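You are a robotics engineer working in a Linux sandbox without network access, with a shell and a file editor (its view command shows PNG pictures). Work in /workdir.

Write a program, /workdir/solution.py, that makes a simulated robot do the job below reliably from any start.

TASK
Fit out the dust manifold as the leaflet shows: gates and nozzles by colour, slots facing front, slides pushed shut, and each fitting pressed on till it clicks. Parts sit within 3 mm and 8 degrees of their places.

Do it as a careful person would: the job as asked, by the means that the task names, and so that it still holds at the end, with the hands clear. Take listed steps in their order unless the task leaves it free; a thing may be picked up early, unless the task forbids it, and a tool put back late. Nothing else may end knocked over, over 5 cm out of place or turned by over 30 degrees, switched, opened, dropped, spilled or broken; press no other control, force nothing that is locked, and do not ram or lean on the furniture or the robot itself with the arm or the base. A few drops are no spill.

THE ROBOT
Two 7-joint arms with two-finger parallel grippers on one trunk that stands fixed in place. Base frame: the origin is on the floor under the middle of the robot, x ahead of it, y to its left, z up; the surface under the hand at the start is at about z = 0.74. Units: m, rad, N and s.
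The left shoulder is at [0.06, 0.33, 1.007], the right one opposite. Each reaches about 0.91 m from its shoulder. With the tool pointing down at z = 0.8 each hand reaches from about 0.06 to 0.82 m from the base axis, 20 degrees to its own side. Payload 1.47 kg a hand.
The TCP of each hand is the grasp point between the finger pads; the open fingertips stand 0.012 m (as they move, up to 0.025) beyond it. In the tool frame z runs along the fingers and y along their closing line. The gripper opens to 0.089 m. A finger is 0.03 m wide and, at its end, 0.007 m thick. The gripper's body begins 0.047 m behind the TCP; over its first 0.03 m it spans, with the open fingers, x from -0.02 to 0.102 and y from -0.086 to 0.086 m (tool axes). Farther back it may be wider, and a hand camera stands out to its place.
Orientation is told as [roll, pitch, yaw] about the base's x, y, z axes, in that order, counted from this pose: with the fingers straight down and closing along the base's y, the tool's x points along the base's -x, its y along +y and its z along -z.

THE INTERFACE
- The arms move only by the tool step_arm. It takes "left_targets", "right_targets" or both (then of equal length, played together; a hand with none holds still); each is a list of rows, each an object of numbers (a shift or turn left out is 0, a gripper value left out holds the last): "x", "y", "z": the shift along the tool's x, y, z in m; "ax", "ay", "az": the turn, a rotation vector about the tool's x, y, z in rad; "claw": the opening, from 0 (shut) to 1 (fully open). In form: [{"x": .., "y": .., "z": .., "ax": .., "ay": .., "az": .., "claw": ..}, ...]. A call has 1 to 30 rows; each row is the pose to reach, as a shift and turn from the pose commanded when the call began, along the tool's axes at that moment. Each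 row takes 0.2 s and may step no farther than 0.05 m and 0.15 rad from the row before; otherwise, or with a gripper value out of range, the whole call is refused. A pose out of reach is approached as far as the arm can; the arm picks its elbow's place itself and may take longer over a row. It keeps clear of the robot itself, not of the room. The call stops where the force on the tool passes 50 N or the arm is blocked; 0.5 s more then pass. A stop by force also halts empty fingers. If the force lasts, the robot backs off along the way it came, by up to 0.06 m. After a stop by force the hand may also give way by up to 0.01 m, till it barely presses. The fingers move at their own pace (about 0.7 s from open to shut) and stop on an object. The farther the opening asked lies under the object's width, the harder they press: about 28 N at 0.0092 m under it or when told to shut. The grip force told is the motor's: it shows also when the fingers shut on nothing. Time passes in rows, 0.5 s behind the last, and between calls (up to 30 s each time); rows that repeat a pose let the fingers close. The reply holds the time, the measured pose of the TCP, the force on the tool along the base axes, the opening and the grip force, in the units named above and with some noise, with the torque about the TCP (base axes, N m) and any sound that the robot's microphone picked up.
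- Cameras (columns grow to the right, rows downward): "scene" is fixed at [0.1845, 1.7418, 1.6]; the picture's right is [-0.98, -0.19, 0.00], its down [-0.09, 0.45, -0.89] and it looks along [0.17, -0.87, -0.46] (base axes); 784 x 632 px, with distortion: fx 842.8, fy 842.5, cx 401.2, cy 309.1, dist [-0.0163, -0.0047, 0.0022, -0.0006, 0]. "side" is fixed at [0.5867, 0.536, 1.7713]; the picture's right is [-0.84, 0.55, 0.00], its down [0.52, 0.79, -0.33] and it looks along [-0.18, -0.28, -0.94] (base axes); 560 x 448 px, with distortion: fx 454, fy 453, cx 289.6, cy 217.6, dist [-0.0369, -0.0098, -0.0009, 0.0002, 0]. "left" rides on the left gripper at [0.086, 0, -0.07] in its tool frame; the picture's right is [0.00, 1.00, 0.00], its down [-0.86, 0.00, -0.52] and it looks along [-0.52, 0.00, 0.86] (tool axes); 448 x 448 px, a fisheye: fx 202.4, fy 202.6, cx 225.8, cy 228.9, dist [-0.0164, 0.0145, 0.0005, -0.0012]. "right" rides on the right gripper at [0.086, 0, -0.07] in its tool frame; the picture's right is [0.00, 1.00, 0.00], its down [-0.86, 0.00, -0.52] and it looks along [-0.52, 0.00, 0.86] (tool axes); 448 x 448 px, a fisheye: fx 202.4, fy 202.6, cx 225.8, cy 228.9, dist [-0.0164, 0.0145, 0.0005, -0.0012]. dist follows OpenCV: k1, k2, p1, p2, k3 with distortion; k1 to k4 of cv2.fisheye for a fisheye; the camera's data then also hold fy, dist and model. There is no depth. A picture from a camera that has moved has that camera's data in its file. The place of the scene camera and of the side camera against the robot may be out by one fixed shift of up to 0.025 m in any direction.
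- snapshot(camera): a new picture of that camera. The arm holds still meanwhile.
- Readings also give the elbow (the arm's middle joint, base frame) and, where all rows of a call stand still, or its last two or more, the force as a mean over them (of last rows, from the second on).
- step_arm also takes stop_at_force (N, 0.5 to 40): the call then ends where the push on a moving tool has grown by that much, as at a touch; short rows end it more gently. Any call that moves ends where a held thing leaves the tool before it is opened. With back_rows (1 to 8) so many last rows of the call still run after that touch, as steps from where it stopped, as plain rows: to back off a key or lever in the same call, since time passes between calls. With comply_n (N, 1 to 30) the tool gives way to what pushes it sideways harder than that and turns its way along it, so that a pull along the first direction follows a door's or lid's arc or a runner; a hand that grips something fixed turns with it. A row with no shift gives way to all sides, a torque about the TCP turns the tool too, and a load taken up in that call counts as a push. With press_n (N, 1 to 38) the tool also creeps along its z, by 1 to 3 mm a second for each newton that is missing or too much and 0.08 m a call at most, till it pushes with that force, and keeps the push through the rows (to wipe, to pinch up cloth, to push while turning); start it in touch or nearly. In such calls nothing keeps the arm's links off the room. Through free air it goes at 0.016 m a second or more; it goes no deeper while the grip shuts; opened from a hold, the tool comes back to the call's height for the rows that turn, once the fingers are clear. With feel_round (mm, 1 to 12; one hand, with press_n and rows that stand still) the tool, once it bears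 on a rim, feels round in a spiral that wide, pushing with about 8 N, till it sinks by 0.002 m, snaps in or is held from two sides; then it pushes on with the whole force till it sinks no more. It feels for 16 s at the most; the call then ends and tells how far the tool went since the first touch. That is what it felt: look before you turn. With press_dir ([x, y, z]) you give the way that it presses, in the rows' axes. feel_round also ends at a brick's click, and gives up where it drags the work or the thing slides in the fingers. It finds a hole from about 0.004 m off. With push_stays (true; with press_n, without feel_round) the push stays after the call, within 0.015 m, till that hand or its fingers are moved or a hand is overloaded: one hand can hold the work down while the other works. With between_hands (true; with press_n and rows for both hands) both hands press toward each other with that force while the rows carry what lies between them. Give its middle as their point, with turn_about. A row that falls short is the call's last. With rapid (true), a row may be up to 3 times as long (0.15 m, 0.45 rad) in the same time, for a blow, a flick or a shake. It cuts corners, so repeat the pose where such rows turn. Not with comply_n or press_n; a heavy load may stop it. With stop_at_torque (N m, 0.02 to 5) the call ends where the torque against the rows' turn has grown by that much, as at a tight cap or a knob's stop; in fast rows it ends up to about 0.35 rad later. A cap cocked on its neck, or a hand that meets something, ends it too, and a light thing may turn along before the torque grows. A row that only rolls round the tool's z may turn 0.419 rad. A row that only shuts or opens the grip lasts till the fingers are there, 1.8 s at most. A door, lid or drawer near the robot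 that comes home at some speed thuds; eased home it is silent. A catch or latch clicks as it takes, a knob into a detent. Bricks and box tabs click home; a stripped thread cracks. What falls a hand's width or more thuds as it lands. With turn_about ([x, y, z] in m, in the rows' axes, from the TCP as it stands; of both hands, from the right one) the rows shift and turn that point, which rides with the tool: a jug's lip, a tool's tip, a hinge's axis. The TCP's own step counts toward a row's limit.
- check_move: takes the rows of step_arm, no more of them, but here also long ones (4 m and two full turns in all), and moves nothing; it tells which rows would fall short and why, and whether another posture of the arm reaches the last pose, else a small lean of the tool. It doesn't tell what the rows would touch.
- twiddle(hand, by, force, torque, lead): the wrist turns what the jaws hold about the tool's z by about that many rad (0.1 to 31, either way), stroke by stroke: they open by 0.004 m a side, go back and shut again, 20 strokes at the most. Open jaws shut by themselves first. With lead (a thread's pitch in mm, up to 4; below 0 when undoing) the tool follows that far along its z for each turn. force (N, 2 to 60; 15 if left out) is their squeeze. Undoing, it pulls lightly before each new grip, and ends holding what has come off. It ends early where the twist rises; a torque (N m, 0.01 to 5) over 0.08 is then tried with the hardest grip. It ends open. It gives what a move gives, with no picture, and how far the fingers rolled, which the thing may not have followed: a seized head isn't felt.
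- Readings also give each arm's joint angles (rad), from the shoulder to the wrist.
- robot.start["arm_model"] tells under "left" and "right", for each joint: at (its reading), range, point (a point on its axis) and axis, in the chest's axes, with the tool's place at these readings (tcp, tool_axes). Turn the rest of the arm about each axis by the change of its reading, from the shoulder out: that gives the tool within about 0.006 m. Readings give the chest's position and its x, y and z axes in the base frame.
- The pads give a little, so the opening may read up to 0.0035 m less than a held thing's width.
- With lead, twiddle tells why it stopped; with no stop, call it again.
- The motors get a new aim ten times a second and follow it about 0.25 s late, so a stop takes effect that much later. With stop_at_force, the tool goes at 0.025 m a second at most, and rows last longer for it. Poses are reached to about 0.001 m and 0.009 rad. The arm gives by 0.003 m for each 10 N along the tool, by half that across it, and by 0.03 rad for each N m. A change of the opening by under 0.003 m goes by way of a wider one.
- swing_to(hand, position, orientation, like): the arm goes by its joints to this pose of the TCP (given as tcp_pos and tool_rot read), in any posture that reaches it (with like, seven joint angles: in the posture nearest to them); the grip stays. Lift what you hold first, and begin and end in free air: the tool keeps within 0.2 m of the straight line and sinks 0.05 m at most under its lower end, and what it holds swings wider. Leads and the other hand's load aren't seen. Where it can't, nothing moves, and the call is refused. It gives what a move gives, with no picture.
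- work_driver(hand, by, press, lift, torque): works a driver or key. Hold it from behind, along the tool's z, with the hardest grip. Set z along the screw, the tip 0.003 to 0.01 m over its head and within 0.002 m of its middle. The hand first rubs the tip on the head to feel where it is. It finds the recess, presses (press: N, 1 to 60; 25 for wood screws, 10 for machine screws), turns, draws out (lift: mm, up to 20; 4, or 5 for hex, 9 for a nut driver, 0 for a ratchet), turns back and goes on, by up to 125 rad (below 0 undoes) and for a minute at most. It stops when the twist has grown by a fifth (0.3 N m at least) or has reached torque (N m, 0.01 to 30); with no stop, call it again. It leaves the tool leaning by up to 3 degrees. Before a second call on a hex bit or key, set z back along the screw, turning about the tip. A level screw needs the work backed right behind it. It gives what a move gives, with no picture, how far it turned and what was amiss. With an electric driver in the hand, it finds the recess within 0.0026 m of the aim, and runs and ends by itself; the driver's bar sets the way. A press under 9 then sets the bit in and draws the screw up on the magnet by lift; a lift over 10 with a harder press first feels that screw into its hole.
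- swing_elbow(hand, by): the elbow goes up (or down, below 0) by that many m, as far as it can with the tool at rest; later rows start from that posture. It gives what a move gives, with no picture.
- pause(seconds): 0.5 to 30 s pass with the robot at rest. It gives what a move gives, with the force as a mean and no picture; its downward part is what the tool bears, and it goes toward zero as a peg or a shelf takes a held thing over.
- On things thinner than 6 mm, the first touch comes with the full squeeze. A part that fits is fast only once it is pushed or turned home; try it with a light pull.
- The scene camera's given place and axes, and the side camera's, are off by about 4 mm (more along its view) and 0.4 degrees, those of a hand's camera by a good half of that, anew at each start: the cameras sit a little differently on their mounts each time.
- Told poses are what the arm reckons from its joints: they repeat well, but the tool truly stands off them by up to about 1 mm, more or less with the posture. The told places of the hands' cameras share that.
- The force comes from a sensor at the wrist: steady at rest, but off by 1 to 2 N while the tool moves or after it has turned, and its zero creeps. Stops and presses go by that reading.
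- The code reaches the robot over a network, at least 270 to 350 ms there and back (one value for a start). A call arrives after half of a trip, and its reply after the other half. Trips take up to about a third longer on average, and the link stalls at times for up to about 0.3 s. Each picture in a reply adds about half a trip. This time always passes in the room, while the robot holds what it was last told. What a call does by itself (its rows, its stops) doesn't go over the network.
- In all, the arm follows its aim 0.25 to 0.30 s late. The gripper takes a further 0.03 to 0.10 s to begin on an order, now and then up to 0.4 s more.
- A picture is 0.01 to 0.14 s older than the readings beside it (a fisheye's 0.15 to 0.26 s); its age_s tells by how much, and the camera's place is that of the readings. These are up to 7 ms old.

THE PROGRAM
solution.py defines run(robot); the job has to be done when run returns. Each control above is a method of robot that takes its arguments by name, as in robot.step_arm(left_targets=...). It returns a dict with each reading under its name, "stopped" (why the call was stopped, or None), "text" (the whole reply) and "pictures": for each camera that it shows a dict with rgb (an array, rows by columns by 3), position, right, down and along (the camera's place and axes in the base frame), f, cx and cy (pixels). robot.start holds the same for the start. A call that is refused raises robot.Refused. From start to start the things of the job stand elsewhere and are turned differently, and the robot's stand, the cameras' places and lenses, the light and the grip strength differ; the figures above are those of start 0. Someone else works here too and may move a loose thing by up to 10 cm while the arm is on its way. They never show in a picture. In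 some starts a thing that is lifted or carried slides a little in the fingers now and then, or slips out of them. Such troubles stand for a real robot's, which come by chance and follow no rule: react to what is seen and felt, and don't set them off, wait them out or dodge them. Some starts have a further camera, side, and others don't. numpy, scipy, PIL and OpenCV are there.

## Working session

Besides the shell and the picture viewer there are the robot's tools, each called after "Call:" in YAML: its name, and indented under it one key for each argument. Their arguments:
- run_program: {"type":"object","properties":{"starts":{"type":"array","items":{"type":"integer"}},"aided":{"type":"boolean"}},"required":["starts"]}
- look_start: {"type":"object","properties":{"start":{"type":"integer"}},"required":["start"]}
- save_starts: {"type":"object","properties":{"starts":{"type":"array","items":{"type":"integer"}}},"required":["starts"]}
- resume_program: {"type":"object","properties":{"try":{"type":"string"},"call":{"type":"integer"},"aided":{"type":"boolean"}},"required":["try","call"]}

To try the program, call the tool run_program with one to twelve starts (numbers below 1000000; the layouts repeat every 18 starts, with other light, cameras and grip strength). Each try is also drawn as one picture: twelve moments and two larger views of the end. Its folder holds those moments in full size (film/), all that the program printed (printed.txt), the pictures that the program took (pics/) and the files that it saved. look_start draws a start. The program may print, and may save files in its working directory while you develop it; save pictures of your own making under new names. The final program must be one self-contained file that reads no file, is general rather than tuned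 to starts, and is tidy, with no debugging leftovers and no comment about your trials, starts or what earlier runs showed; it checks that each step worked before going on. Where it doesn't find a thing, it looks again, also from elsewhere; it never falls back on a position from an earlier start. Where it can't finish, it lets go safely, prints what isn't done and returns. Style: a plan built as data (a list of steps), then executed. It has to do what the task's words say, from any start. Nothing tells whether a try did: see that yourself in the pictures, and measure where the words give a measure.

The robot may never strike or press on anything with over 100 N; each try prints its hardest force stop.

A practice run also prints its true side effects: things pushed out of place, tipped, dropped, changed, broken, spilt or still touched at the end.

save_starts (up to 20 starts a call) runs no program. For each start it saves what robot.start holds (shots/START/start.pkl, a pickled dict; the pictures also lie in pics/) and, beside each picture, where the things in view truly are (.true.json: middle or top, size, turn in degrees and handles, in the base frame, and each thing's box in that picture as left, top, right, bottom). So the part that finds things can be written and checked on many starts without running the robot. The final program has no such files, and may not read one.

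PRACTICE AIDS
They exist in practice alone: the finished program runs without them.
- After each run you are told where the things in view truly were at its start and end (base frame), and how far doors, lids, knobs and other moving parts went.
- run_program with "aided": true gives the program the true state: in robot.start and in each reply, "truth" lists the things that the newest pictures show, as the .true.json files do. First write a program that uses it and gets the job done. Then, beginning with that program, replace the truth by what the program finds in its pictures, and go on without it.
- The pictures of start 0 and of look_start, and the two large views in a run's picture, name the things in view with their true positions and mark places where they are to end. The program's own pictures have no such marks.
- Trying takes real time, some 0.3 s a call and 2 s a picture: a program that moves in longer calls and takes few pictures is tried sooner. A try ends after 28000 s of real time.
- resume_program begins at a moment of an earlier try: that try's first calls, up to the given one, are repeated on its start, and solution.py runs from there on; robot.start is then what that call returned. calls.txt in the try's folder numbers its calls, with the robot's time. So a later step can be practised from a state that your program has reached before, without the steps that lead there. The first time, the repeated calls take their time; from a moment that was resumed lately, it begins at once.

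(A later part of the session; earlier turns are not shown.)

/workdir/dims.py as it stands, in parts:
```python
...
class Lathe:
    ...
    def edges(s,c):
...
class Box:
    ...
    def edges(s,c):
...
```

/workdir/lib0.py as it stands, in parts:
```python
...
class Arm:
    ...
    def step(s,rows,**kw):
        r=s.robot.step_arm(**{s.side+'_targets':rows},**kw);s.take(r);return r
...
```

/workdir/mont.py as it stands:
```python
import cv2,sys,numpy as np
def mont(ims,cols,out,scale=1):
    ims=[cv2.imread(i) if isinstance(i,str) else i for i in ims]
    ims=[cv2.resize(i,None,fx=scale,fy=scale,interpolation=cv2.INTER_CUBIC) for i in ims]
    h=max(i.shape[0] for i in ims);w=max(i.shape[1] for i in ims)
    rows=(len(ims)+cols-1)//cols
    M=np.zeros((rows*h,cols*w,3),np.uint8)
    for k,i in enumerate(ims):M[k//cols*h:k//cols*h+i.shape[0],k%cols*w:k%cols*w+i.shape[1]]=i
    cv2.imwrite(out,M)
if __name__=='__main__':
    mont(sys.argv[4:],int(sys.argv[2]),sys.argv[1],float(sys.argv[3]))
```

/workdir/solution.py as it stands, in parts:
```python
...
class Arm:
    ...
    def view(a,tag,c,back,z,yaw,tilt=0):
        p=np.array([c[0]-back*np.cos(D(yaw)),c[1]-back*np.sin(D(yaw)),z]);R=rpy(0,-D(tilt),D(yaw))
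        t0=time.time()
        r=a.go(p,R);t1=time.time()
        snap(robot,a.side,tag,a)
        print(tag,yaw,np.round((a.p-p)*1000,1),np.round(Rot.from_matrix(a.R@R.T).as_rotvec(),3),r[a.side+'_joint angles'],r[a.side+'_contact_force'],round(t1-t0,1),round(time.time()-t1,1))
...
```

View /workdir/v/a.png

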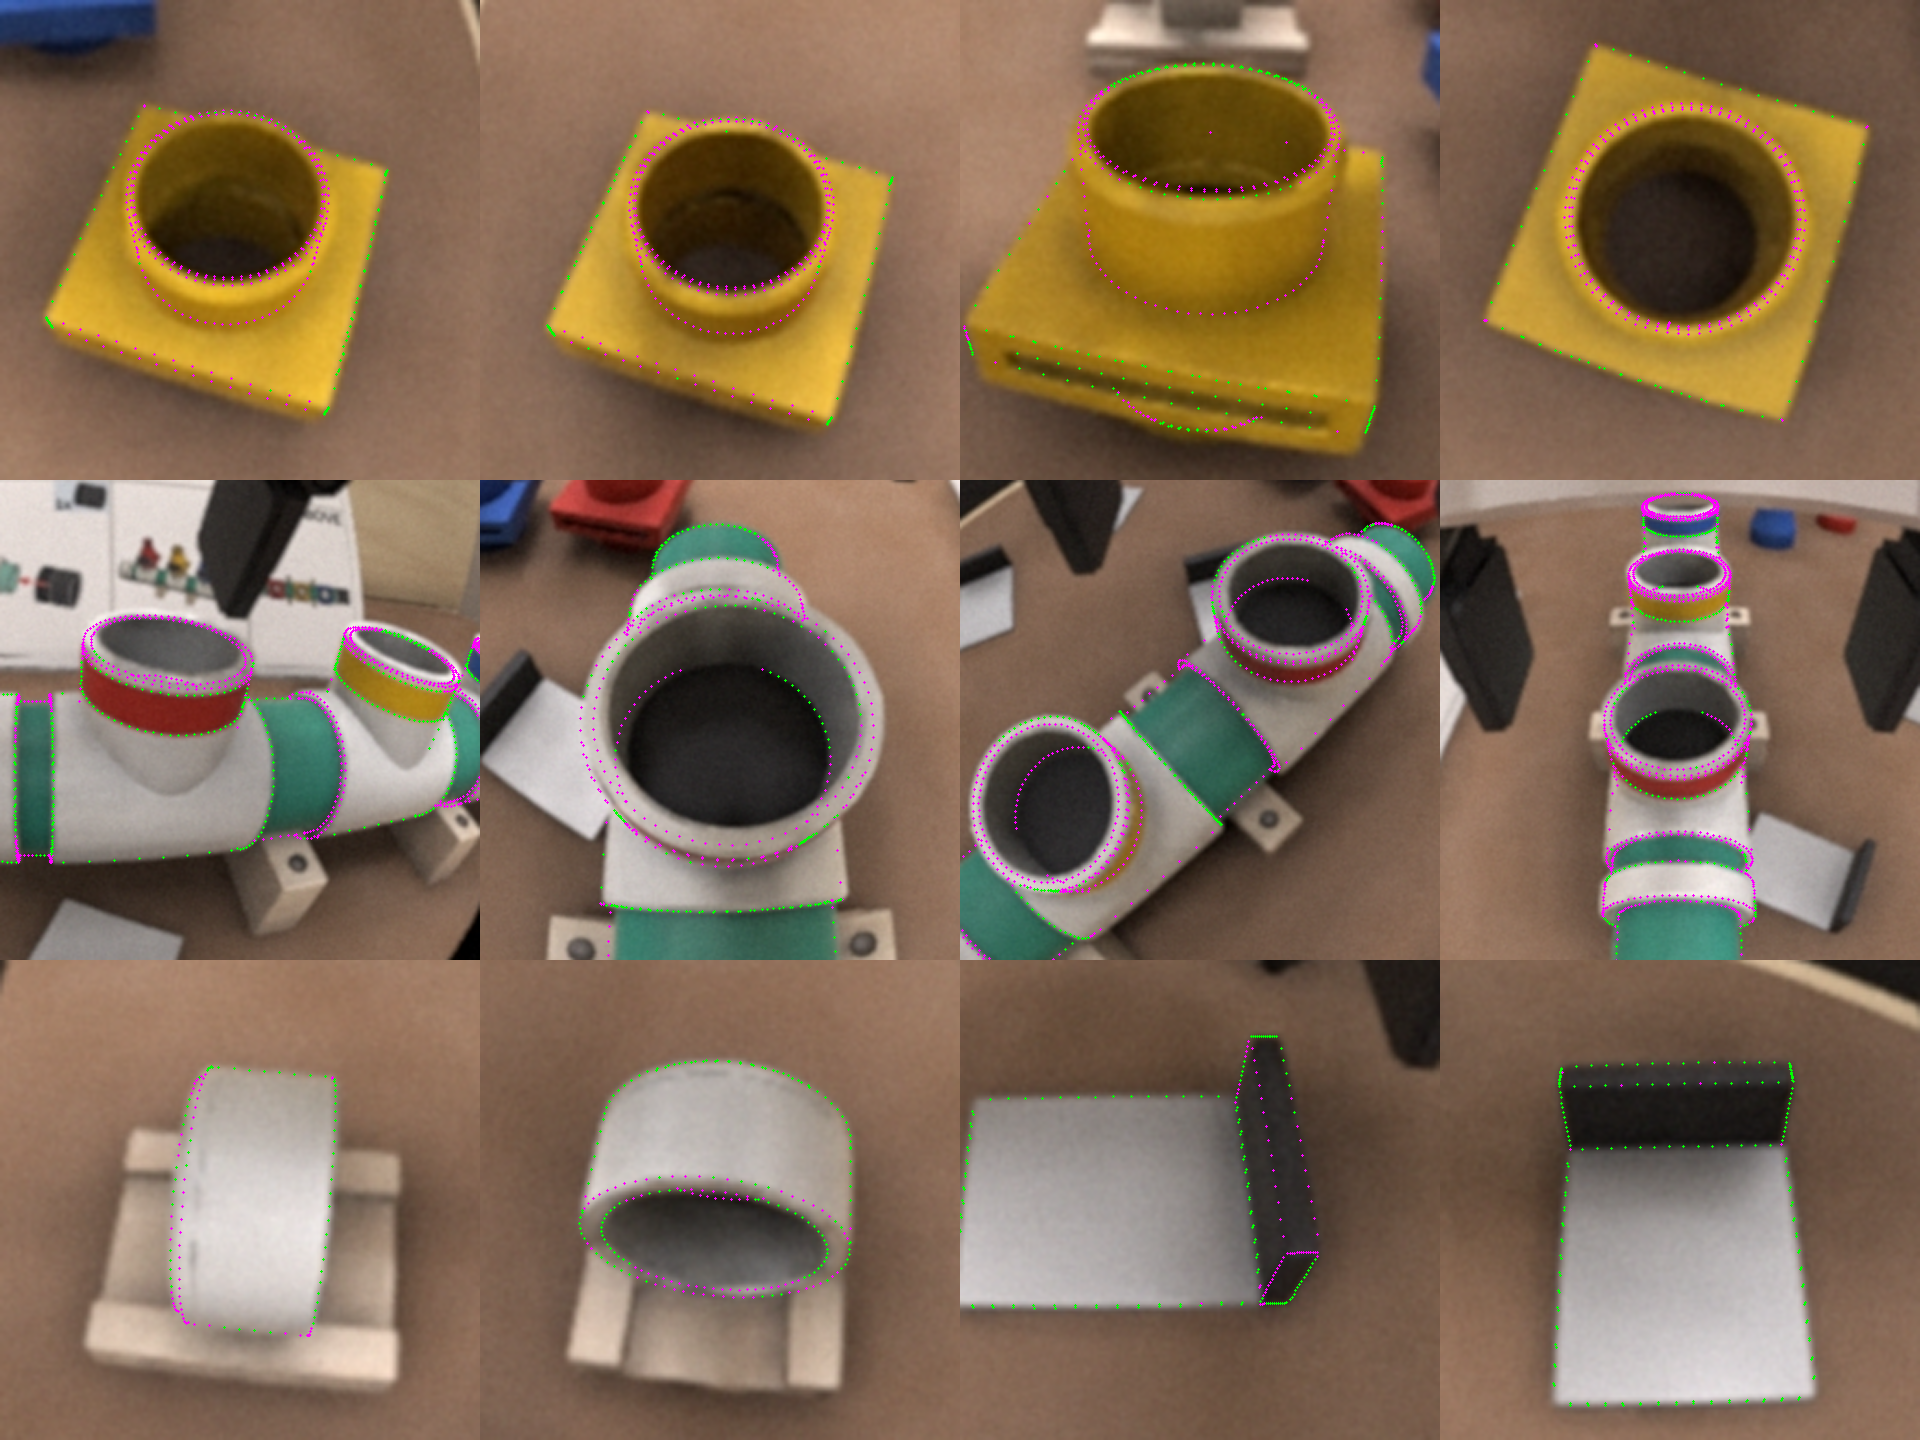

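```bash
cd /workdir; mkdir -p src; cat > src/a_base.py <<'E'
"""Fits out the dust manifold: gates, slides, nozzles, end cap and hose cuff."""
import itertools

import cv2
import numpy as np
from scipy.ndimage import gaussian_filter1d
from scipy.spatial import ConvexHull, cKDTree
from scipy.spatial.transform import Rotation

MM = 1e-3
DEG = np.pi / 180
X, Y, Z = np.eye(3)
inv = np.linalg.inv
norm = np.linalg.norm


# ---------------------------------------------------------------- poses

def pose(shift=(0, 0, 0), turn=(0, 0, 0)):
    """A 4x4 pose from a shift and a rotation vector."""
    T = np.eye(4)
    T[:3, :3] = Rotation.from_rotvec(turn).as_matrix()
    T[:3, 3] = shift
    return T


def rot(turn):
    return pose(turn=turn)


def apply(T, points):
    return np.asarray(points) @ T[:3, :3].T + T[:3, 3]


def moved(T, shift=(0, 0, 0), turn=(0, 0, 0)):
    """T shifted, and turned about its own origin, along the base axes."""
    out = pose(T[:3, 3] + shift, turn)
    out[:3, :3] = out[:3, :3] @ T[:3, :3]
    return out


def between(A, B):
    """The shift and turn for which moved(A, shift, turn) is B."""
    return B[:3, 3] - A[:3, 3], Rotation.from_matrix(B[:3, :3] @ A[:3, :3].T).as_rotvec()


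def unit(v):
    return v / (norm(v, axis=-1, keepdims=True) + 1e-12)


def wrap(angle):
    return (angle + np.pi) % (2 * np.pi) - np.pi


def heading(v):
    return np.arctan2(v[1], v[0])


DOWN = np.diag([-1.0, 1.0, -1.0, 1.0])


def tool_pose(reply, side):
    turn = Rotation.from_euler("xyz", reply[side + "_tool_rot"]).as_rotvec()
    return pose(reply[side + "_tcp_pos"], turn) @ DOWN

E
cat > src/b_mesh.py <<'E'

# ---------------------------------------------------------------- shapes

TABLE, RED, YELLOW, BLUE, GREEN, WHITE, BLACK, WOOD, VAGUE = range(9)
SHADED = 16                  # added to a material for the inside of a bore or slot
ROUND = 48                   # faces round a loft


class Shape:
    """A mesh of small quads, each of one material, made of lofts."""

    def __init__(self):
        self.verts = np.zeros((0, 3))
        self.quads = np.zeros((0, 4), int)
        self.edges = np.zeros((0, 4), int)   # two vertices, two faces
        self.paint = np.zeros(0, int)

    def loft(self, paint, profile, place=np.eye(4)):
        """Adds a solid from rings (z, size[, material from here on]) in mm.

        A size is a radius or the half sides of a rectangle. The profile
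        runs upward on the outside and downward in a bore."""
        k = np.arange(ROUND)
        circle = np.c_[np.cos(k * 2 * np.pi / ROUND), np.sin(k * 2 * np.pi / ROUND)]
        square = np.clip(np.arcsin(circle) * 4 / np.pi, -1, 1)
        rings, paints = [], []
        for z, size, *change in profile:
            ring = np.c_[(square if np.ndim(size) else circle) * size, np.full(ROUND, z)]
            if rings:
                last = rings[-1]
                n = max(1, int(np.ceil(norm(ring - last, axis=1).max() / 6.283)))
                rings += [last + (ring - last) * i / n for i in range(1, n)]
                paints += [paint] * n
            rings.append(ring)
            paint = change[0] if change else paint
        v = len(self.verts) + np.arange(len(rings) * ROUND).reshape(-1, ROUND)
        f = len(self.quads) + np.arange(len(paints) * ROUND).reshape(-1, ROUND)
        w = np.roll(v, -1, 1)

        def table(*columns):
            return np.stack(columns, -1).reshape(-1, 4)

        self.verts = np.vstack([self.verts, apply(place, np.vstack(rings) * MM)])
        self.quads = np.vstack([self.quads, table(v[:-1], w[:-1], w[1:], v[1:])])
        self.edges = np.vstack([self.edges, table(v[1:-1], w[1:-1], f[:-1], f[1:]),
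                                table(v[:-1], v[1:], f, np.roll(f, 1, 1))])
        self.paint = np.r_[self.paint, np.repeat(paints, ROUND)]
        corners = self.verts[self.quads]
        self.centres = corners.mean(1)
        self.normals = unit(np.cross(corners[:, 2] - corners[:, 0], corners[:, 3] - corners[:, 1]))
        return self

    def box(self, paint, lo, hi):
        lo, hi = np.minimum(lo, hi), np.maximum(lo, hi)
        half, mid = (hi - lo)[:2] / 2, (hi + lo) / 2 * (MM, MM, 0)
        return self.loft(paint, [(lo[2], 0), (lo[2], half), (hi[2], half), (hi[2], 0)], pose(mid))

    def outline(self, eye):
        """Ends of the edges that may bound a material as seen from eye, and their faces."""
        front = ((eye - self.centres) * self.normals).sum(1) > 0
        a, b, f, g = self.edges.T
        keep = (front[f] != front[g]) | (front[f] & (self.paint[f] != self.paint[g]))
        return self.verts[a[keep]], self.verts[b[keep]], np.where(front[f], f, g)[keep]

E
cat > src/d_view.py <<'E'

# ---------------------------------------------------------------- pictures

# Typical colours of the materials, as log ratios to the table's.
TINTS = np.zeros((2 * SHADED, 3))
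TINTS[:VAGUE] = np.log(np.array([
    (140, 105, 85), (165, 42, 36), (195, 150, 25), (42, 72, 145), (52, 128, 102),
    (205, 198, 195), (44, 41, 40), (200, 175, 152)]) / (140, 105, 85))
TINTS[SHADED:] = TINTS[:SHADED] - 0.6
# Two axes of hue and a subdued one of brightness, so that shadows count for little.
FEATURES = np.array([(1, -1, 0), (0.5, 0.5, -1), (0.1, 0.1, 0.1)]).T
FIELD = 1.04                 # usable angle off a hand camera's axis


class View:
    """A hand camera's picture, with the camera's pose T and the hand in it."""

    def __init__(self, picture, T, hand):
        self.rgb, self.T, self.hand = picture["rgb"], T, hand
        self.focal = np.array([picture["f"], picture["fy"]])
        self.centre = np.array([picture["cx"], picture["cy"]])
        self.dist = np.r_[np.asarray(picture["dist"])[::-1], 1]
        self.linear = (self.rgb.astype(np.float32) / 255) ** 2.2
        self.log = np.log(cv2.GaussianBlur(self.rgb.astype(np.float32), (0, 0), 0.7) + 6)

    @property
    def eye(self):
        return self.T[:3, 3]

    def project(self, points):
        q = (points - self.eye) @ self.T[:3, :3]
        r = np.hypot(q[..., 0], q[..., 1]) + 1e-12
        angle = np.minimum(np.arctan2(r, q[..., 2]), 1.6)
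        return q[..., :2] * (angle * np.polyval(self.dist, angle ** 2) / r)[..., None] * self.focal + self.centre

    def rays(self, pixels):
        q = (pixels - self.centre) / self.focal
        angles = np.linspace(0, 1.6, 400)
        angle = np.interp(norm(q, axis=-1, keepdims=True), angles * np.polyval(self.dist, angles ** 2), angles)
        return np.concatenate([unit(q) * np.sin(angle), np.cos(angle)], -1) @ self.T[:3, :3].T

    def on_level(self, pixels, z):
        rays = self.rays(pixels)
        return self.eye + rays * (z - self.eye[2]) / np.minimum(rays[..., 2:], -1e-3)

    def shows(self, pixels):
        return norm((pixels - self.centre) / self.focal, axis=-1) < FIELD

    def render(self, bodies, scale=2):
        """Maps of material, index in bodies (the hand comes last) and distance."""
        faces = []
        for index, body in enumerate([*bodies, self.hand]):
            shape = body.shape
            to_eye = apply(inv(body.T), self.eye) - shape.centres
            corners = self.project(apply(body.T, shape.verts))[shape.quads]
            near = norm((corners - self.centre) / self.focal, axis=-1).max(1) < FIELD + 0.25
            keep = near & ((to_eye * shape.normals).sum(1) > 0)
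            faces.append((corners[keep], shape.paint[keep], np.full(keep.sum(), index), norm(to_eye[keep], axis=1)))
        corners, paint, owner, depth = map(np.concatenate, zip(*faces))
        corners = np.round(corners * scale * 16).astype(np.int32)
        face = np.full(np.multiply(self.rgb.shape[:2], scale), -1, np.int32)
        for i in np.argsort(-depth).tolist():
            cv2.fillConvexPoly(face, corners[i], i, cv2.LINE_8, 4)
        return np.r_[paint, TABLE][face], np.r_[owner, -1][face], np.r_[depth, 9.0][face]


def lookup(image, pixels):
    u, v = np.moveaxis(np.round(pixels).astype(int), -1, 0)
    return image[v.clip(0, image.shape[0] - 1), u.clip(0, image.shape[1] - 1)]


class Outline:
    """Points of a body where a view should show one material meeting another."""

    def __init__(self, view, body, index, maps):
        self.view, self.body = view, body
        paint, owner, depth = maps
        eye = apply(inv(body.T), view.eye)
        a, b, face = body.shape.outline(eye)
        a, b, face = np.r_[a, b], np.r_[b, a], np.r_[face, face]
        self.points = 0.75 * a + 0.25 * b
        self.along = unit(b - a)
        out = np.cross(self.along, self.points - eye)
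        self.along *= np.sign(((self.points - body.shape.centres[face]) * out).sum(1))[:, None]
        at, _, normal = self.in_picture()
        probes = 2 * (at + normal * np.array([-2.2, -0.9, 0.9, 2.2])[:, None, None])
        seen, own = lookup(paint, probes), body.shape.paint[face]
        ahead = norm(self.points - eye, axis=1) - lookup(depth, probes[1:3]).min(0)
        keep = (view.shows(at) & (lookup(owner, probes[1]) == index) & (ahead < 0.012)
                & (seen[0] == own) & (seen[1] == own) & (seen[2] != own) & (seen[3] == seen[2])
                & (own != VAGUE) & (seen[2] != VAGUE))
        length = norm(view.project(apply(body.T, a)) - view.project(apply(body.T, b)), axis=1) / 2
        self.keep = keep
        self.points, self.along, self.length = self.points[keep], self.along[keep], length[keep].clip(0, 4)
        self.step = ((TINTS[seen[2]] - TINTS[own]) @ FEATURES)[keep]

    def in_picture(self):
        """Pixels, tangents and outward normals."""
        at = self.view.project(apply(self.body.T, self.points))
        tangent = unit(self.view.project(apply(self.body.T, self.points + 1e-4 * self.along)) - at)
        return at, tangent, tangent[:, ::-1] * (1, -1)

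    def match(self, radius):
        """How far out along its normal each edge is found, and how clearly (0 to 1)."""
        at, tangent, normal = self.in_picture()
        s = np.arange(-radius - 3, radius + 3.1, 0.5)
        grid = (at[:, None, None] + normal[:, None, None] * s[:, None, None]
                + tangent[:, None, None] * np.array([-1.2, 0, 1.2])[:, None])
        grid = grid.reshape(len(at), -1, 2).astype(np.float32)

        def slope(image):
            cut = cv2.remap(image, grid, None, cv2.INTER_CUBIC).reshape(len(at), len(s), 3, 3).mean(2)
            return 2 * gaussian_filter1d(cut, 1.3, axis=1, order=1, mode="nearest")

        fit = (slope(self.view.log) @ FEATURES * self.step[:, None]).sum(2) / (self.step ** 2).sum(1)[:, None]
        peak = (fit > np.roll(fit, 1, 1)) & (fit >= np.roll(fit, -1, 1)) & (abs(s) <= radius + 1)
        score = peak * np.minimum(fit, 0.25) * np.exp(-0.5 * (s / (radius + 1)) ** 2)
        i, j = np.arange(len(at)), score.argmax(1)
        clear = np.clip((fit[i, j] - 0.03) / 0.08, 0, 1) * (score[i, j] > 0)
        # Blur mixes light linearly, so the exact place comes from linear colours.
        steep = slope(self.view.linear)
        steep = (steep * unit(steep[i, j])[:, None]).sum(2)
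        j = np.where(abs(s - s[j, None]) <= 1.5, steep, -1).argmax(1).clip(1, len(s) - 2)
        a, b, c = steep[i, j - 1], steep[i, j], steep[i, j + 1]
        offset = s[j] + np.clip(0.25 * (a - c) / np.minimum(a - 2 * b + c, -1e-9), -0.5, 0.5)
        return offset, clear * (b >= a) * (b >= c)

E
cat > dims2.py <<'E'
import pickle,types
from mont import mont
for f in ('a_base','b_mesh','d_view'):exec(open(f'src/{f}.py').read())
np.set_printoptions(precision=3,suppress=True,linewidth=160)
B=lambda s,T:types.SimpleNamespace(shape=s,T=T)
def camT(p):
    T=pose(p['position']);u,_,vt=np.linalg.svd(np.array([p['right'],p['down'],p['along']]).T);T[:3,:3]=u@vt;return T
def hand_shape(gap,p=dict(fw=15,ft=7,fz=12,fg=0,fc=3,fx=3,fb=12,fs=5,fbw=10),m=0):
    g=gap*500;tip=p['fz']+np.sqrt(55**2-(g-9)**2)-42.04+m;g+=p['fg'];s=Shape();w=p['fw']+m;t=p['ft']/2
    for k in(-1,1):
        s.loft(VAGUE,[(tip-42,0),(tip-42,(w,t+m)),(tip-26,(w,t+m),VAGUE if m else BLACK),(tip-p['fc'],(w,t+m)),(tip,(w-p['fx'],t+m)),(tip,0)],pose((0,k*(g+t)*MM,0)))
        s.box(VAGUE,(-15,k*(g+5),tip-45),(15,k*(g+15),tip-10))
        s.box(VAGUE,(-17,k*(g+4),-75),(17,k*(g+34),tip-32))
    return s.box(VAGUE,(-38,-55,-110),(38,55,-60))
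def overlay(v,os_,h=70,size=480):
    U=np.vstack([o.in_picture()[0] for o in os_]);o0=np.round((U.max(0)+U.min(0))/2).astype(int)-h;sc=size/(2*h)
    im=cv2.getRectSubPix(v.rgb,(2*h,2*h),(o0[0]+h-.5,o0[1]+h-.5));im=(255*(im/255)**.7).astype(np.uint8)
    im=cv2.resize(im,(size,size),interpolation=cv2.INTER_CUBIC)[...,::-1].copy()
    for o in os_:
        if not len(o.points):continue
        r,c=o.match(2)
        for uu,rr,cc in zip(o.in_picture()[0],r,c):cv2.circle(im,tuple(np.round((uu-o0+.5)*sc-.5).astype(int).tolist()),1,(0,255,0) if cc>.5 and abs(rr)<.5 else (255,255,0) if cc>.5 and abs(rr)<1.2 else (255,0,255),-1)
    return im[::-1,::-1].copy()
def fit(S,items,par,radii=(8,5,3,2,2,2),out='v/a.png',show=None,h=70):
    par=dict(par)
    for sd in 'lr':
      if any(S[v][1][0]==sd for v,_ in items):
        for k in range(6):par.setdefault(f'{sd}{k}',(0,[2,2,3,.2,.2,.2][k]))
    for v in set(i for i,_ in items):
        for k in range(3):par[f'_{v}_{k}']=(0,.25)
    N=list(par);x0=np.array([par[n][0] for n in N],float);sg=np.array([par[n][1] for n in N],float);x=x0.copy()
    def cam(v,p,j=1):
        sd=S[v][1];c=np.array([p[f'{sd[0]}{k}'] for k in range(6)])
        return moved(camT(S[v][2]['pictures'][sd])@pose(c[:3]*MM,c[3:]*DEG),j*MM*np.array([p[f'_{v}_{k}'] for k in range(3)]))
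    for it,rad in enumerate(radii):
        H=np.diag(1/sg**2);g=(x0-x)/sg**2;ims=[];allr=[]
        for v,build in items:
            p=dict(zip(N,x));sd=S[v][1];rd=S[v][2]['read'];Tt=tool_pose(rd,sd);gap=rd[sd+'_finger_gap'];isf=build=='f'
            if isf:build=lambda p:(hand_shape(gap,p),Tt)
            b=B(*build(p));V=View(S[v][2]['pictures'][sd],cam(v,p,not isf),b if isf else B(hand_shape(gap,m=2),Tt))
            o=Outline(V,b,0,V.render([] if isf else [b]));r,cl=o.match(rad);u,_,n=o.in_picture()
            w=cl*o.length/4/(1+(r/(rad/4))**2)/.5**2;allr+=list(r[cl>.5])
            if it==len(radii)-1 and (show is None or v in show):ims.append(overlay(V,[o],h))
            a_,b_,_=b.shape.outline(apply(inv(b.T),V.eye));tr=cKDTree(b.shape.verts);ia=tr.query(np.r_[a_,b_][o.keep])[1];ib=tr.query(np.r_[b_,a_][o.keep])[1]
            J=np.zeros((len(u),len(N)))
            class Spy(dict):
                def __getitem__(s,k):used.add(k);return dict.__getitem__(s,k)
            used=set();build(Spy(p))
            for q,nm in enumerate(N):
                p2=dict(p);p2[nm]+=1e-3;V.T=cam(v,p2,not isf)
                sh,T=build(p2) if nm in used else (b.shape,b.T)
                if len(sh.verts)!=len(b.shape.verts):continue
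                J[:,q]=((V.project(apply(T,.75*sh.verts[ia]+.25*sh.verts[ib]))-u)*n).sum(1)/1e-3
            H+=J.T@(J*w[:,None]);g+=J.T@(w*r)
        x=x+np.linalg.solve(H,g)
    sd=np.sqrt(np.diag(inv(H)))
    print(' '.join(f'{n}={v:.2f}({e:.2f})' for n,v,e in zip(N,x,sd) if n[0]!='_'),'| med',np.median(np.abs(allr)).round(2),'jit',np.std([v for n,v in zip(N,x) if n[0]=='_']).round(2))
    if out:mont(ims,4,out)
    return dict(zip(N,x))
def at(p,k=''):return pose(np.array([p['x'+k],p['y'+k],p['z']])*MM,(0,0,DEG*p['a'+k] if 'a'+k in p else 0))
def gate(p,col=YELLOW):
    q=(p['w'],p['d']);ro=p['ro']
    s=Shape().loft(col,[(0,p['ri']),(0,ro-1.5),(1.5,ro),(p['z0'],ro),(p['z0'],q),(p['s0'],q),(p['s1'],q),(p['z1'],q),(p['z1'],ro),(50-p['ch'],ro),(50,ro-p['cr']),(50,p['ri'],col+SHADED),(40,p['ri'],VAGUE),(0,p['ri'])])
    c=s.centres/MM;s.paint[(c[:,1]<-28)&(abs(c[:,0])<23)&(c[:,2]>p['s0'])&(c[:,2]<p['s1'])]+=SHADED
    return s,at(p,'g')
def man(p):
    ax=pose((0,0,p['h']*MM),(-np.pi/2,0,0));r,R,s,t,e=p['r'],p['R'],p['s'],p['t'],p['e']
    pr=[(-e+20,p['mi']),(-e,p['mi'],GREEN),(-e,p['re']-p['er']),(-e+p['ec'],p['re']),(-p['k1'],p['re'],WHITE),(-p['k1'],R),(-p['k0'],R),(-p['k0'],r,GREEN)]
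    for k in(-s,0,s):pr+=[(k-t,r,WHITE),(k-t,R),(k+t,R),(k+t,r,GREEN)]
    pr+=[(p['k0'],r,WHITE),(p['k0'],R),(p['k1'],R),(p['k1'],p['re'],GREEN),(e-p['ec'],p['re']),(e,p['re']-p['er']),(e,p['mi'],VAGUE),(e-20,p['mi'])]
    sh=Shape().loft(VAGUE,pr,ax)
    for k,c in((-1,BLUE),(0,YELLOW),(1,RED)):sh.loft(WHITE,[(p['h']+10,p['po']),(p['b0'],p['po'],c),(p['b1'],p['po'],WHITE),(p['top'],p['po']),(p['top'],p['pi'],WHITE+SHADED),(76,p['pi'],VAGUE),(70,p['pi']),(70,0)],pose((0,k*s*MM,0)))
    for k in (-47,47):sh.box(VAGUE,(-46,k-10,0),(46,k+10,28))
    return sh,at(p,'m')
def cap(p):
    return Shape().loft(WHITE,[(-p['cl'],p['ci']+.01),(-p['cl'],p['cR']),(p['cl']-2,p['cR']),(p['cl'],p['cR']-p['cc']),(p['cl'],0)],pose((0,0,p['cz']*MM),(-np.pi/2,0,0))).loft(VAGUE,[(8,0),(8,p['ci']),(-6,p['ci'],WHITE+SHADED),(-p['cl'],p['ci'],WHITE),(-p['cl'],p['ci']+.01)],pose((0,0,p['cz']*MM),(-np.pi/2,0,0))),at(p,'c')
def slide(p):
    return Shape().box(BLACK,[-p['tw'],-p['sl'],0],[p['tw'],-p['sl']+p['tt'],p['th']]).box(WHITE,[-p['bw'],-p['sl']+p['tt'],0],[p['bw'],p['sl'],p['bz']]),at(p,'s')
def load(run):return pickle.load(open(f'runs/{run}/shots.pkl','rb'))
E
cat > d1.py <<'E'
from dims2 import *
S=load('003_start1')
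G=dict(xg=(337,1),yg=(516,1),z=(740,1),ag=(-108,3),w=(28,1),d=(29,2),z0=(19,2),z1=(31,2),s0=(23,2),s1=(27,2),ro=(20,2),ri=(17,2),ch=(2,.5),cr=(1.5,.5),l0=(1,2),l1=(1,2),l2=(3.5,3))
Mp=dict(xm=(539,3),ym=(139,3),am=(0,2),h=(40,5),r=(25,2),R=(27.5,2),s=(95,2),t=(33,3),k0=(138,4),k1=(150,4),re=(22,2),e=(170,4),ec=(1.5,.5),er=(1,.5),mi=(19,2),po=(24.5,2),pi=(21,2),b0=(74,4),b1=(85,4),top=(89,4))
P=dict(xc=(478,1),yc=(503,1),ac=(-7,5),cl=(14,1),cR=(27,1),cc=(2,1),ci=(23,1),cz=(33,.3),xs=(341,1),ys=(246,1),**{'as':(-59,3)},tw=(22,1),sl=(29.5,1),tt=(6,2),th=(22,.1),bw=(22,1),bz=(2,1))
p=fit(S,[(v,gate) for v in range(9,16)]+[(v,man) for v in range(0,9)]+[(v,cap) for v in range(16,21)]+[(v,slide) for v in range(21,26)],{**G,**Mp,**P},radii=(5,4,3,2,2),show=[9,14,15,2,4,8,18,21],h=85)
E
export OMP_NUM_THREADS=1; time python3 d1.py
```

```text
xg=336.80(0.11) yg=515.54(0.10) z=740.07(0.41) ag=-108.35(0.08) w=27.85(0.08) d=28.80(0.08) z0=18.04(0.22) z1=31.69(0.16) s0=22.91(0.21) s1=27.13(0.20) ro=19.97(0.23) ri=17.20(0.06) ch=2.07(0.41) cr=1.57(0.47) l0=2.08(0.10) l1=2.13(0.23) l2=2.69(0.30) xm=539.29(0.11) ym=139.44(0.13) am=-0.25(0.05) h=41.93(0.22) r=25.11(0.06) R=27.98(0.04) s=95.35(0.13) t=32.68(0.05) k0=139.87(0.25) k1=149.45(0.21) re=22.40(0.08) e=171.30(0.29) ec=1.05(0.22) er=1.16(0.28) mi=19.00(2.00) po=24.70(0.04) pi=20.55(0.04) b0=75.65(0.21) b1=87.98(0.21) top=91.47(0.21) xc=478.35(0.13) yc=502.49(0.13) ac=-6.77(0.18) cl=13.54(0.06) cR=27.03(0.08) cc=3.13(0.28) ci=22.74(0.12) cz=32.97(0.21) xs=339.88(0.12) ys=245.20(0.12) as=-59.47(0.08) tw=21.87(0.09) sl=29.51(0.08) tt=5.62(0.07) th=21.77(0.09) bw=21.78(0.07) bz=2.35(0.16) l3=0.07(0.03) l4=-0.22(0.04) l5=0.27(0.03) | med 0.25 jit 0.24
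real	0m20.791s
user	0m19.895s
sys	0m0.715s
```

View /workdir/v/a.png

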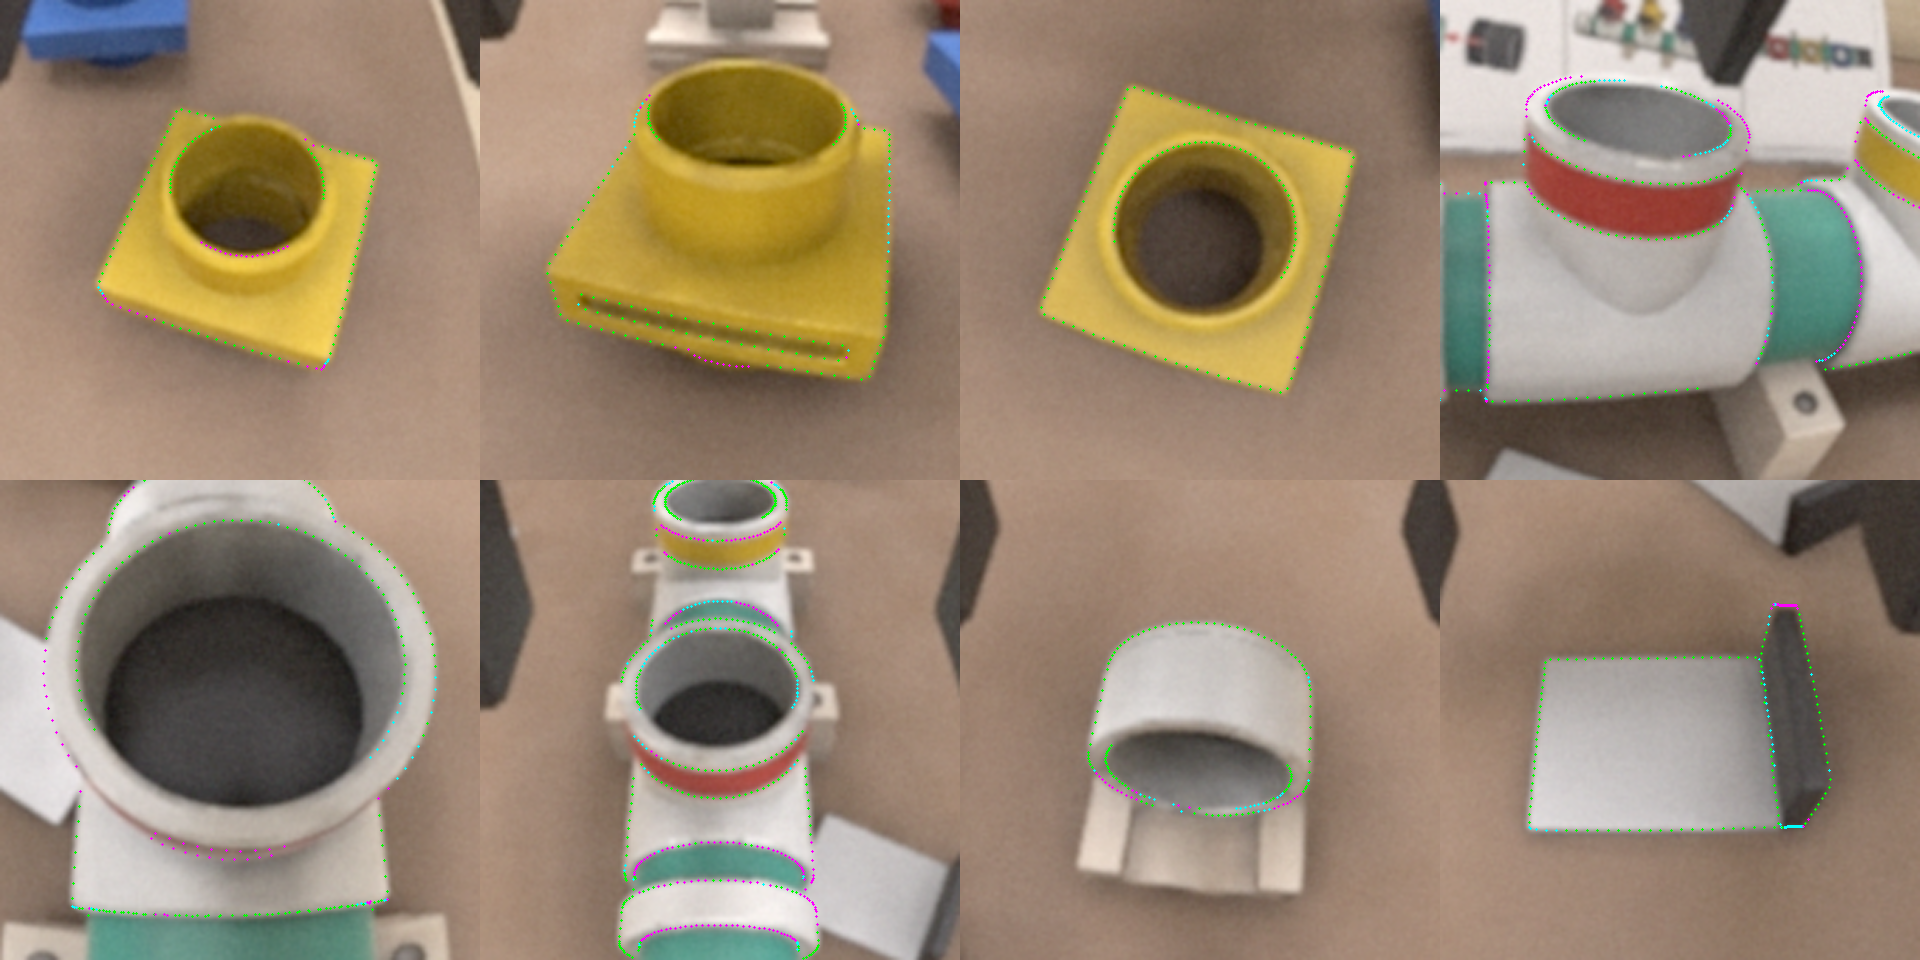

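```bash
cd /workdir; cat >> dims2.py <<'E'
def man(p):
    ax=pose((0,0,p['h']*MM),(-np.pi/2,0,0));r,R,s,t,e=p['r'],p['R'],p['s'],p['t'],p['e'];c=p['mc'];K=p['Rk'];kc=p['kc']
    pr=[(-e+20,p['mi']),(-e,p['mi'],GREEN),(-e,p['re']-p['er']),(-e+p['ec'],p['re']),(-p['k1'],p['re'],WHITE),(-p['k1'],K-kc),(-p['k1']+kc,K),(-p['k0']-kc,K),(-p['k0'],K-kc),(-p['k0'],r,GREEN)]
    for k in(-s,0,s):pr+=[(k-t,r,WHITE),(k-t,R-c),(k-t+c,R),(k+t-c,R),(k+t,R-c),(k+t,r,GREEN)]
    pr+=[(p['k0'],r,WHITE),(p['k0'],K-kc),(p['k0']+kc,K),(p['k1']-kc,K),(p['k1'],K-kc),(p['k1'],p['re'],GREEN),(e-p['ec'],p['re']),(e,p['re']-p['er']),(e,p['mi'],VAGUE),(e-20,p['mi'])]
    sh=Shape().loft(VAGUE,pr,ax)
    for k,c in((-1,BLUE),(0,YELLOW),(1,RED)):sh.loft(WHITE,[(p['h']+10,p['po']),(p['b0'],p['pb'],c),(p['b1'],p['pb'],WHITE),(p['b1'],p['po']),(p['top']-p['pc'],p['po']),(p['top'],p['po']-p['pc']),(p['top'],p['pi']+p['pic']),(p['top']-p['pic'],p['pi'],WHITE+SHADED),(76,p['pi'],VAGUE),(70,p['pi']),(70,0)],pose((0,k*s*MM,0)))
    for k in (-47,47):sh.box(VAGUE,(-46,k-10,0),(46,k+10,28))
    sh.box(VAGUE,(130,-250,0),(131,250,150))
    return sh,at(p,'m')
def noz(k,col,H):
    def f(p):
        r=p['r'+k]
        return Shape().loft(col,[(0,20.5),(0,p['nR']),(p['n1'],p['nR']),(p['m'+k],r),(H-4,r+p['nb']),(H,r-p['nc']),(H,p['i'+k],col+SHADED),(H-10,p['i'+k],VAGUE),(0,20.5)]),at(p,k)
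    return f
def cuff(p):
    l=p['ul']
    return Shape().loft(BLACK,[(-l,p['ui']),(-l,p['uR']-1),(-l+1,p['uR']),(l-1,p['uS']),(l,p['uS']-1),(l,p['uj']),(4,p['uj']),(4,p['ui']),(-l,p['ui'])],pose((0,0,33*MM),(-np.pi/2,0,0))).box(VAGUE,(-30,-36,0),(30,36,6)).box(VAGUE,(-30,-36,0),(-17,36,12)).box(VAGUE,(30,-36,0),(17,36,12)),at(p,'u')
def rest(p):
    a,b,c,h=p['wa'],p['wb'],p['wc'],p['wh']
    return Shape().loft(VAGUE,[(-28,0),(-28,28),(28,28),(28,0)],pose((0,0,33*MM),(-np.pi/2,0,0))).box(WOOD,(-a,-b,0),(a,b,6)).box(WOOD,(-p['wd'],-b,0),(-c,b,h)).box(WOOD,(p['wd'],-b,0),(c,b,h)),at(p,'w')
E
cat > d1.py <<'E'
from dims2 import *
S=load('003_start1')
for k in (0,1,2,3,9,16,26,27,30,39,45,47,48):
    sd=S[k][1];M=inv(tool_pose(S[k][2]['read'],sd))@camT(S[k][2]['pictures'][sd]);print(k,M[:3,3]/MM,M[:3,2],M[:3,0])
G=dict(xg=(337,1),yg=(516,1),z=(740,.3),ag=(-108,3),w=(28,.02),d=(29,.02),z0=(18,2),z1=(32,2),s0=(23,2),s1=(27,2),ro=(20,2),ri=(17,2),ch=(2,.5),cr=(1.5,.5),l0=(2,2),l1=(1.5,2),l2=(2.7,3))
Mp=dict(xm=(539,3),ym=(139,3),am=(0,2),h=(42,5),r=(25,2),R=(28,2),Rk=(28,2),s=(95,2),t=(33,3),k0=(139,4),k1=(150,4),re=(22.4,2),e=(171,4),ec=(1.5,.5),er=(1.5,.5),mi=(19,2),po=(24.5,2),pb=(24.7,1),pi=(20.5,2),b0=(76,4),b1=(88,4),top=(92,4),mc=(1,1),kc=(1,1),pc=(.7,1),pic=(.5,1))
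P=dict(xc=(478,1),yc=(503,1),ac=(-7,5),cl=(14,1),cR=(27,.02),cc=(2,1),ci=(23,1),cz=(33,.3),xs=(341,1),ys=(246,1),**{'as':(-59,3)},tw=(22,1),sl=(29.5,1),tt=(6,2),th=(22,.1),bw=(22,1),bz=(2,1))
F=dict(fw=(15,1),ft=(7,1),fz=(12,2),fg=(0,1),fc=(3,1),fx=(3,1))
p=fit(S,[(v,gate) for v in range(9,16)]+[(v,man) for v in range(0,9)]+[(v,cap) for v in range(16,21)]+[(v,slide) for v in range(21,26)],{**G,**Mp,**P},radii=(4,3,2,2,2),show=[0,2,4,8],h=95)
cp={k:(v,.01) for k,v in p.items() if k[0]=='l'}
fit(S,[(v,'f') for v in (13,15,16,17,25)],{**F,**cp},out=None)
N=dict(z=(740,.3),xR=(363,1),yR=(-153,1),xY=(346,1),yY=(40,1),xB=(449,1),yB=(-93,1),nR=(24,.02),n1=(20,3),nb=(.3,.3),nc=(.7,.5),rR=(13,2),rY=(16.5,2),rB=(19,2),iR=(10.5,2),iY=(14,2),iB=(16.5,2),mR=(34,3),mY=(34,3),mB=(34,3))
U=dict(xu=(524,1),yu=(-206,1),au=(14,2),ul=(26,1),ui=(20,2),uj=(23,1),uR=(27,1),uS=(26.5,1),xw=(524,1),yw=(-206,1),aw=(14,2),wa=(30,1),wb=(35,1),wc=(17,1),wd=(28,2),wh=(12,.1))
p=fit(S,[(v,noz('R',RED,58)) for v in (26,27,28,36)]+[(v,noz('Y',YELLOW,54)) for v in (30,31,32)]+[(v,noz('B',BLUE,50)) for v in (34,35,36,42)]+[(v,cuff) for v in (39,40,41,42)]+[(v,rest) for v in (39,40,41,42)],{**N,**U},radii=(8,6,4,3,2,2),show=[27,31,35,41],out='v/b.png')
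cp={k:(v,.01) for k,v in p.items() if k[0]=='r' and k[1].isdigit()}
fit(S,[(v,'f') for v in (47,48,49,50)],{**F,**cp},out='v/c.png',show=[47,49,50],h=110)
a,b,c=[cv2.imread(f'v/{k}.png') for k in 'abc'];b[480:,480:]=c[:,:1440];cv2.imwrite('v/a.png',np.vstack([a,b]))
E
export OMP_NUM_THREADS=1; time python3 d1.py
```

```text
0 [ 86.737   0.907 -69.929] [-0.52  -0.002  0.854] [-0.002  1.     0.001]
1 [ 85.69    0.445 -70.594] [-0.518 -0.     0.855] [-0.  1.  0.]
2 [ 86.145   0.862 -69.857] [-0.519  0.003  0.855] [ 0.003  1.    -0.002]
3 [ 85.545   0.989 -70.255] [-0.519 -0.002  0.855] [-0.002  1.     0.001]
9 [ 86.171  -0.476 -70.815] [-0.517  0.002  0.856] [-0.     1.    -0.002]
16 [ 86.103   1.073 -70.906] [-0.52  -0.001  0.854] [-0.     1.     0.001]
26 [ 84.643  -1.471 -70.128] [-0.52  -0.     0.854] [-0.001  1.    -0.001]
27 [ 84.645  -1.166 -70.117] [-0.516 -0.002  0.857] [-0.     1.     0.002]
30 [ 84.487  -0.964 -70.252] [-0.519 -0.001  0.854] [-0.     1.     0.001]
39 [ 84.669   0.3   -70.226] [-0.519  0.003  0.854] [ 0.002  1.    -0.002]
45 [ 86.745  -0.467 -70.727] [-0.516 -0.002  0.856] [-0.001  1.     0.002]
47 [ 86.539  -0.91  -70.443] [-0.516 -0.001  0.857] [-0.     1.     0.001]
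48 [ 86.539  -0.91  -70.443] [-0.516 -0.001  0.857] [-0.     1.     0.001]
xg=336.82(0.11) yg=515.55(0.10) z=739.89(0.24) ag=-108.35(0.08) w=28.00(0.02) d=28.99(0.02) z0=17.97(0.21) z1=31.45(0.13) s0=22.84(0.20) s1=27.06(0.19) ro=20.16(0.19) ri=17.25(0.05) ch=1.99(0.37) cr=1.80(0.43) l0=2.13(0.10) l1=1.92(0.16) l2=2.51(0.22) xm=539.25(0.11) ym=139.34(0.11) am=-0.23(0.04) h=42.43(0.20) r=25.12(0.06) R=28.06(0.04) Rk=28.01(0.09) s=95.53(0.11) t=33.00(0.05) k0=139.44(0.24) k1=150.43(0.23) re=22.36(0.08) e=171.82(0.27) ec=1.60(0.22) er=1.74(0.34) mi=19.00(2.00) po=24.42(0.05) pb=24.97(0.04) pi=20.65(0.04) b0=76.15(0.18) b1=88.41(0.17) top=92.57(0.21) mc=1.47(0.09) kc=1.27(0.22) pc=0.50(0.17) pic=1.15(0.15) xc=478.35(0.13) yc=502.47(0.13) ac=-6.77(0.18) cl=13.56(0.05) cR=27.01(0.02) cc=3.04(0.27) ci=22.75(0.12) cz=33.17(0.18) xs=339.93(0.12) ys=245.24(0.12) as=-59.45(0.08) tw=21.90(0.08) sl=29.62(0.07) tt=5.64(0.07) th=21.80(0.09) bw=21.84(0.06) bz=2.38(0.16) l3=-0.01(0.03) l4=-0.24(0.04) l5=0.25(0.03) | med 0.21 jit 0.25
fw=16.16(0.34) ft=7.33(0.43) fz=12.07(0.32) fg=0.75(0.16) fc=2.70(0.63) fx=3.16(0.67) l0=2.13(0.01) l1=1.92(0.01) l2=2.51(0.01) l3=-0.01(0.01) l4=-0.25(0.01) l5=0.25(0.01) | med 0.66 jit 0.0
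z=740.49(0.23) xR=364.02(0.15) yR=-153.47(0.15) xY=347.32(0.18) yY=39.19(0.17) xB=449.55(0.15) yB=-93.49(0.14) nR=23.98(0.02) n1=18.49(0.18) nb=-0.06(0.12) nc=1.41(0.13) rR=13.94(0.12) rY=16.73(0.13) rB=18.96(0.12) iR=10.54(0.06) iY=13.53(0.07) iB=15.54(0.05) mR=31.37(0.57) mY=30.75(0.91) mB=31.32(0.71) xu=524.82(0.13) yu=-207.31(0.14) au=13.93(0.18) ul=26.37(0.07) ui=20.00(2.00) uj=24.07(0.40) uR=26.97(0.11) uS=26.66(0.09) xw=524.78(0.12) yw=-207.67(0.13) aw=14.03(0.12) wa=29.49(0.11) wb=34.50(0.10) wc=17.30(0.94) wd=29.57(0.08) wh=12.02(0.10) r0=-2.05(0.19) r1=-1.07(0.26) r2=-2.12(0.26) r3=-0.38(0.08) r4=0.27(0.07) r5=0.15(0.06) | med 0.16 jit 0.17
fw=17.01(0.37) ft=6.99(0.48) fz=9.51(0.36) fg=0.71(0.14) fc=2.59(0.69) fx=2.88(0.88) r0=-2.05(0.01) r1=-1.07(0.01) r2=-2.12(0.01) r3=-0.38(0.01) r4=0.27(0.01) r5=0.14(0.01) | med 0.49 jit 0.0
real	0m49.459s
user	0m47.902s
sys	0m1.486s
```

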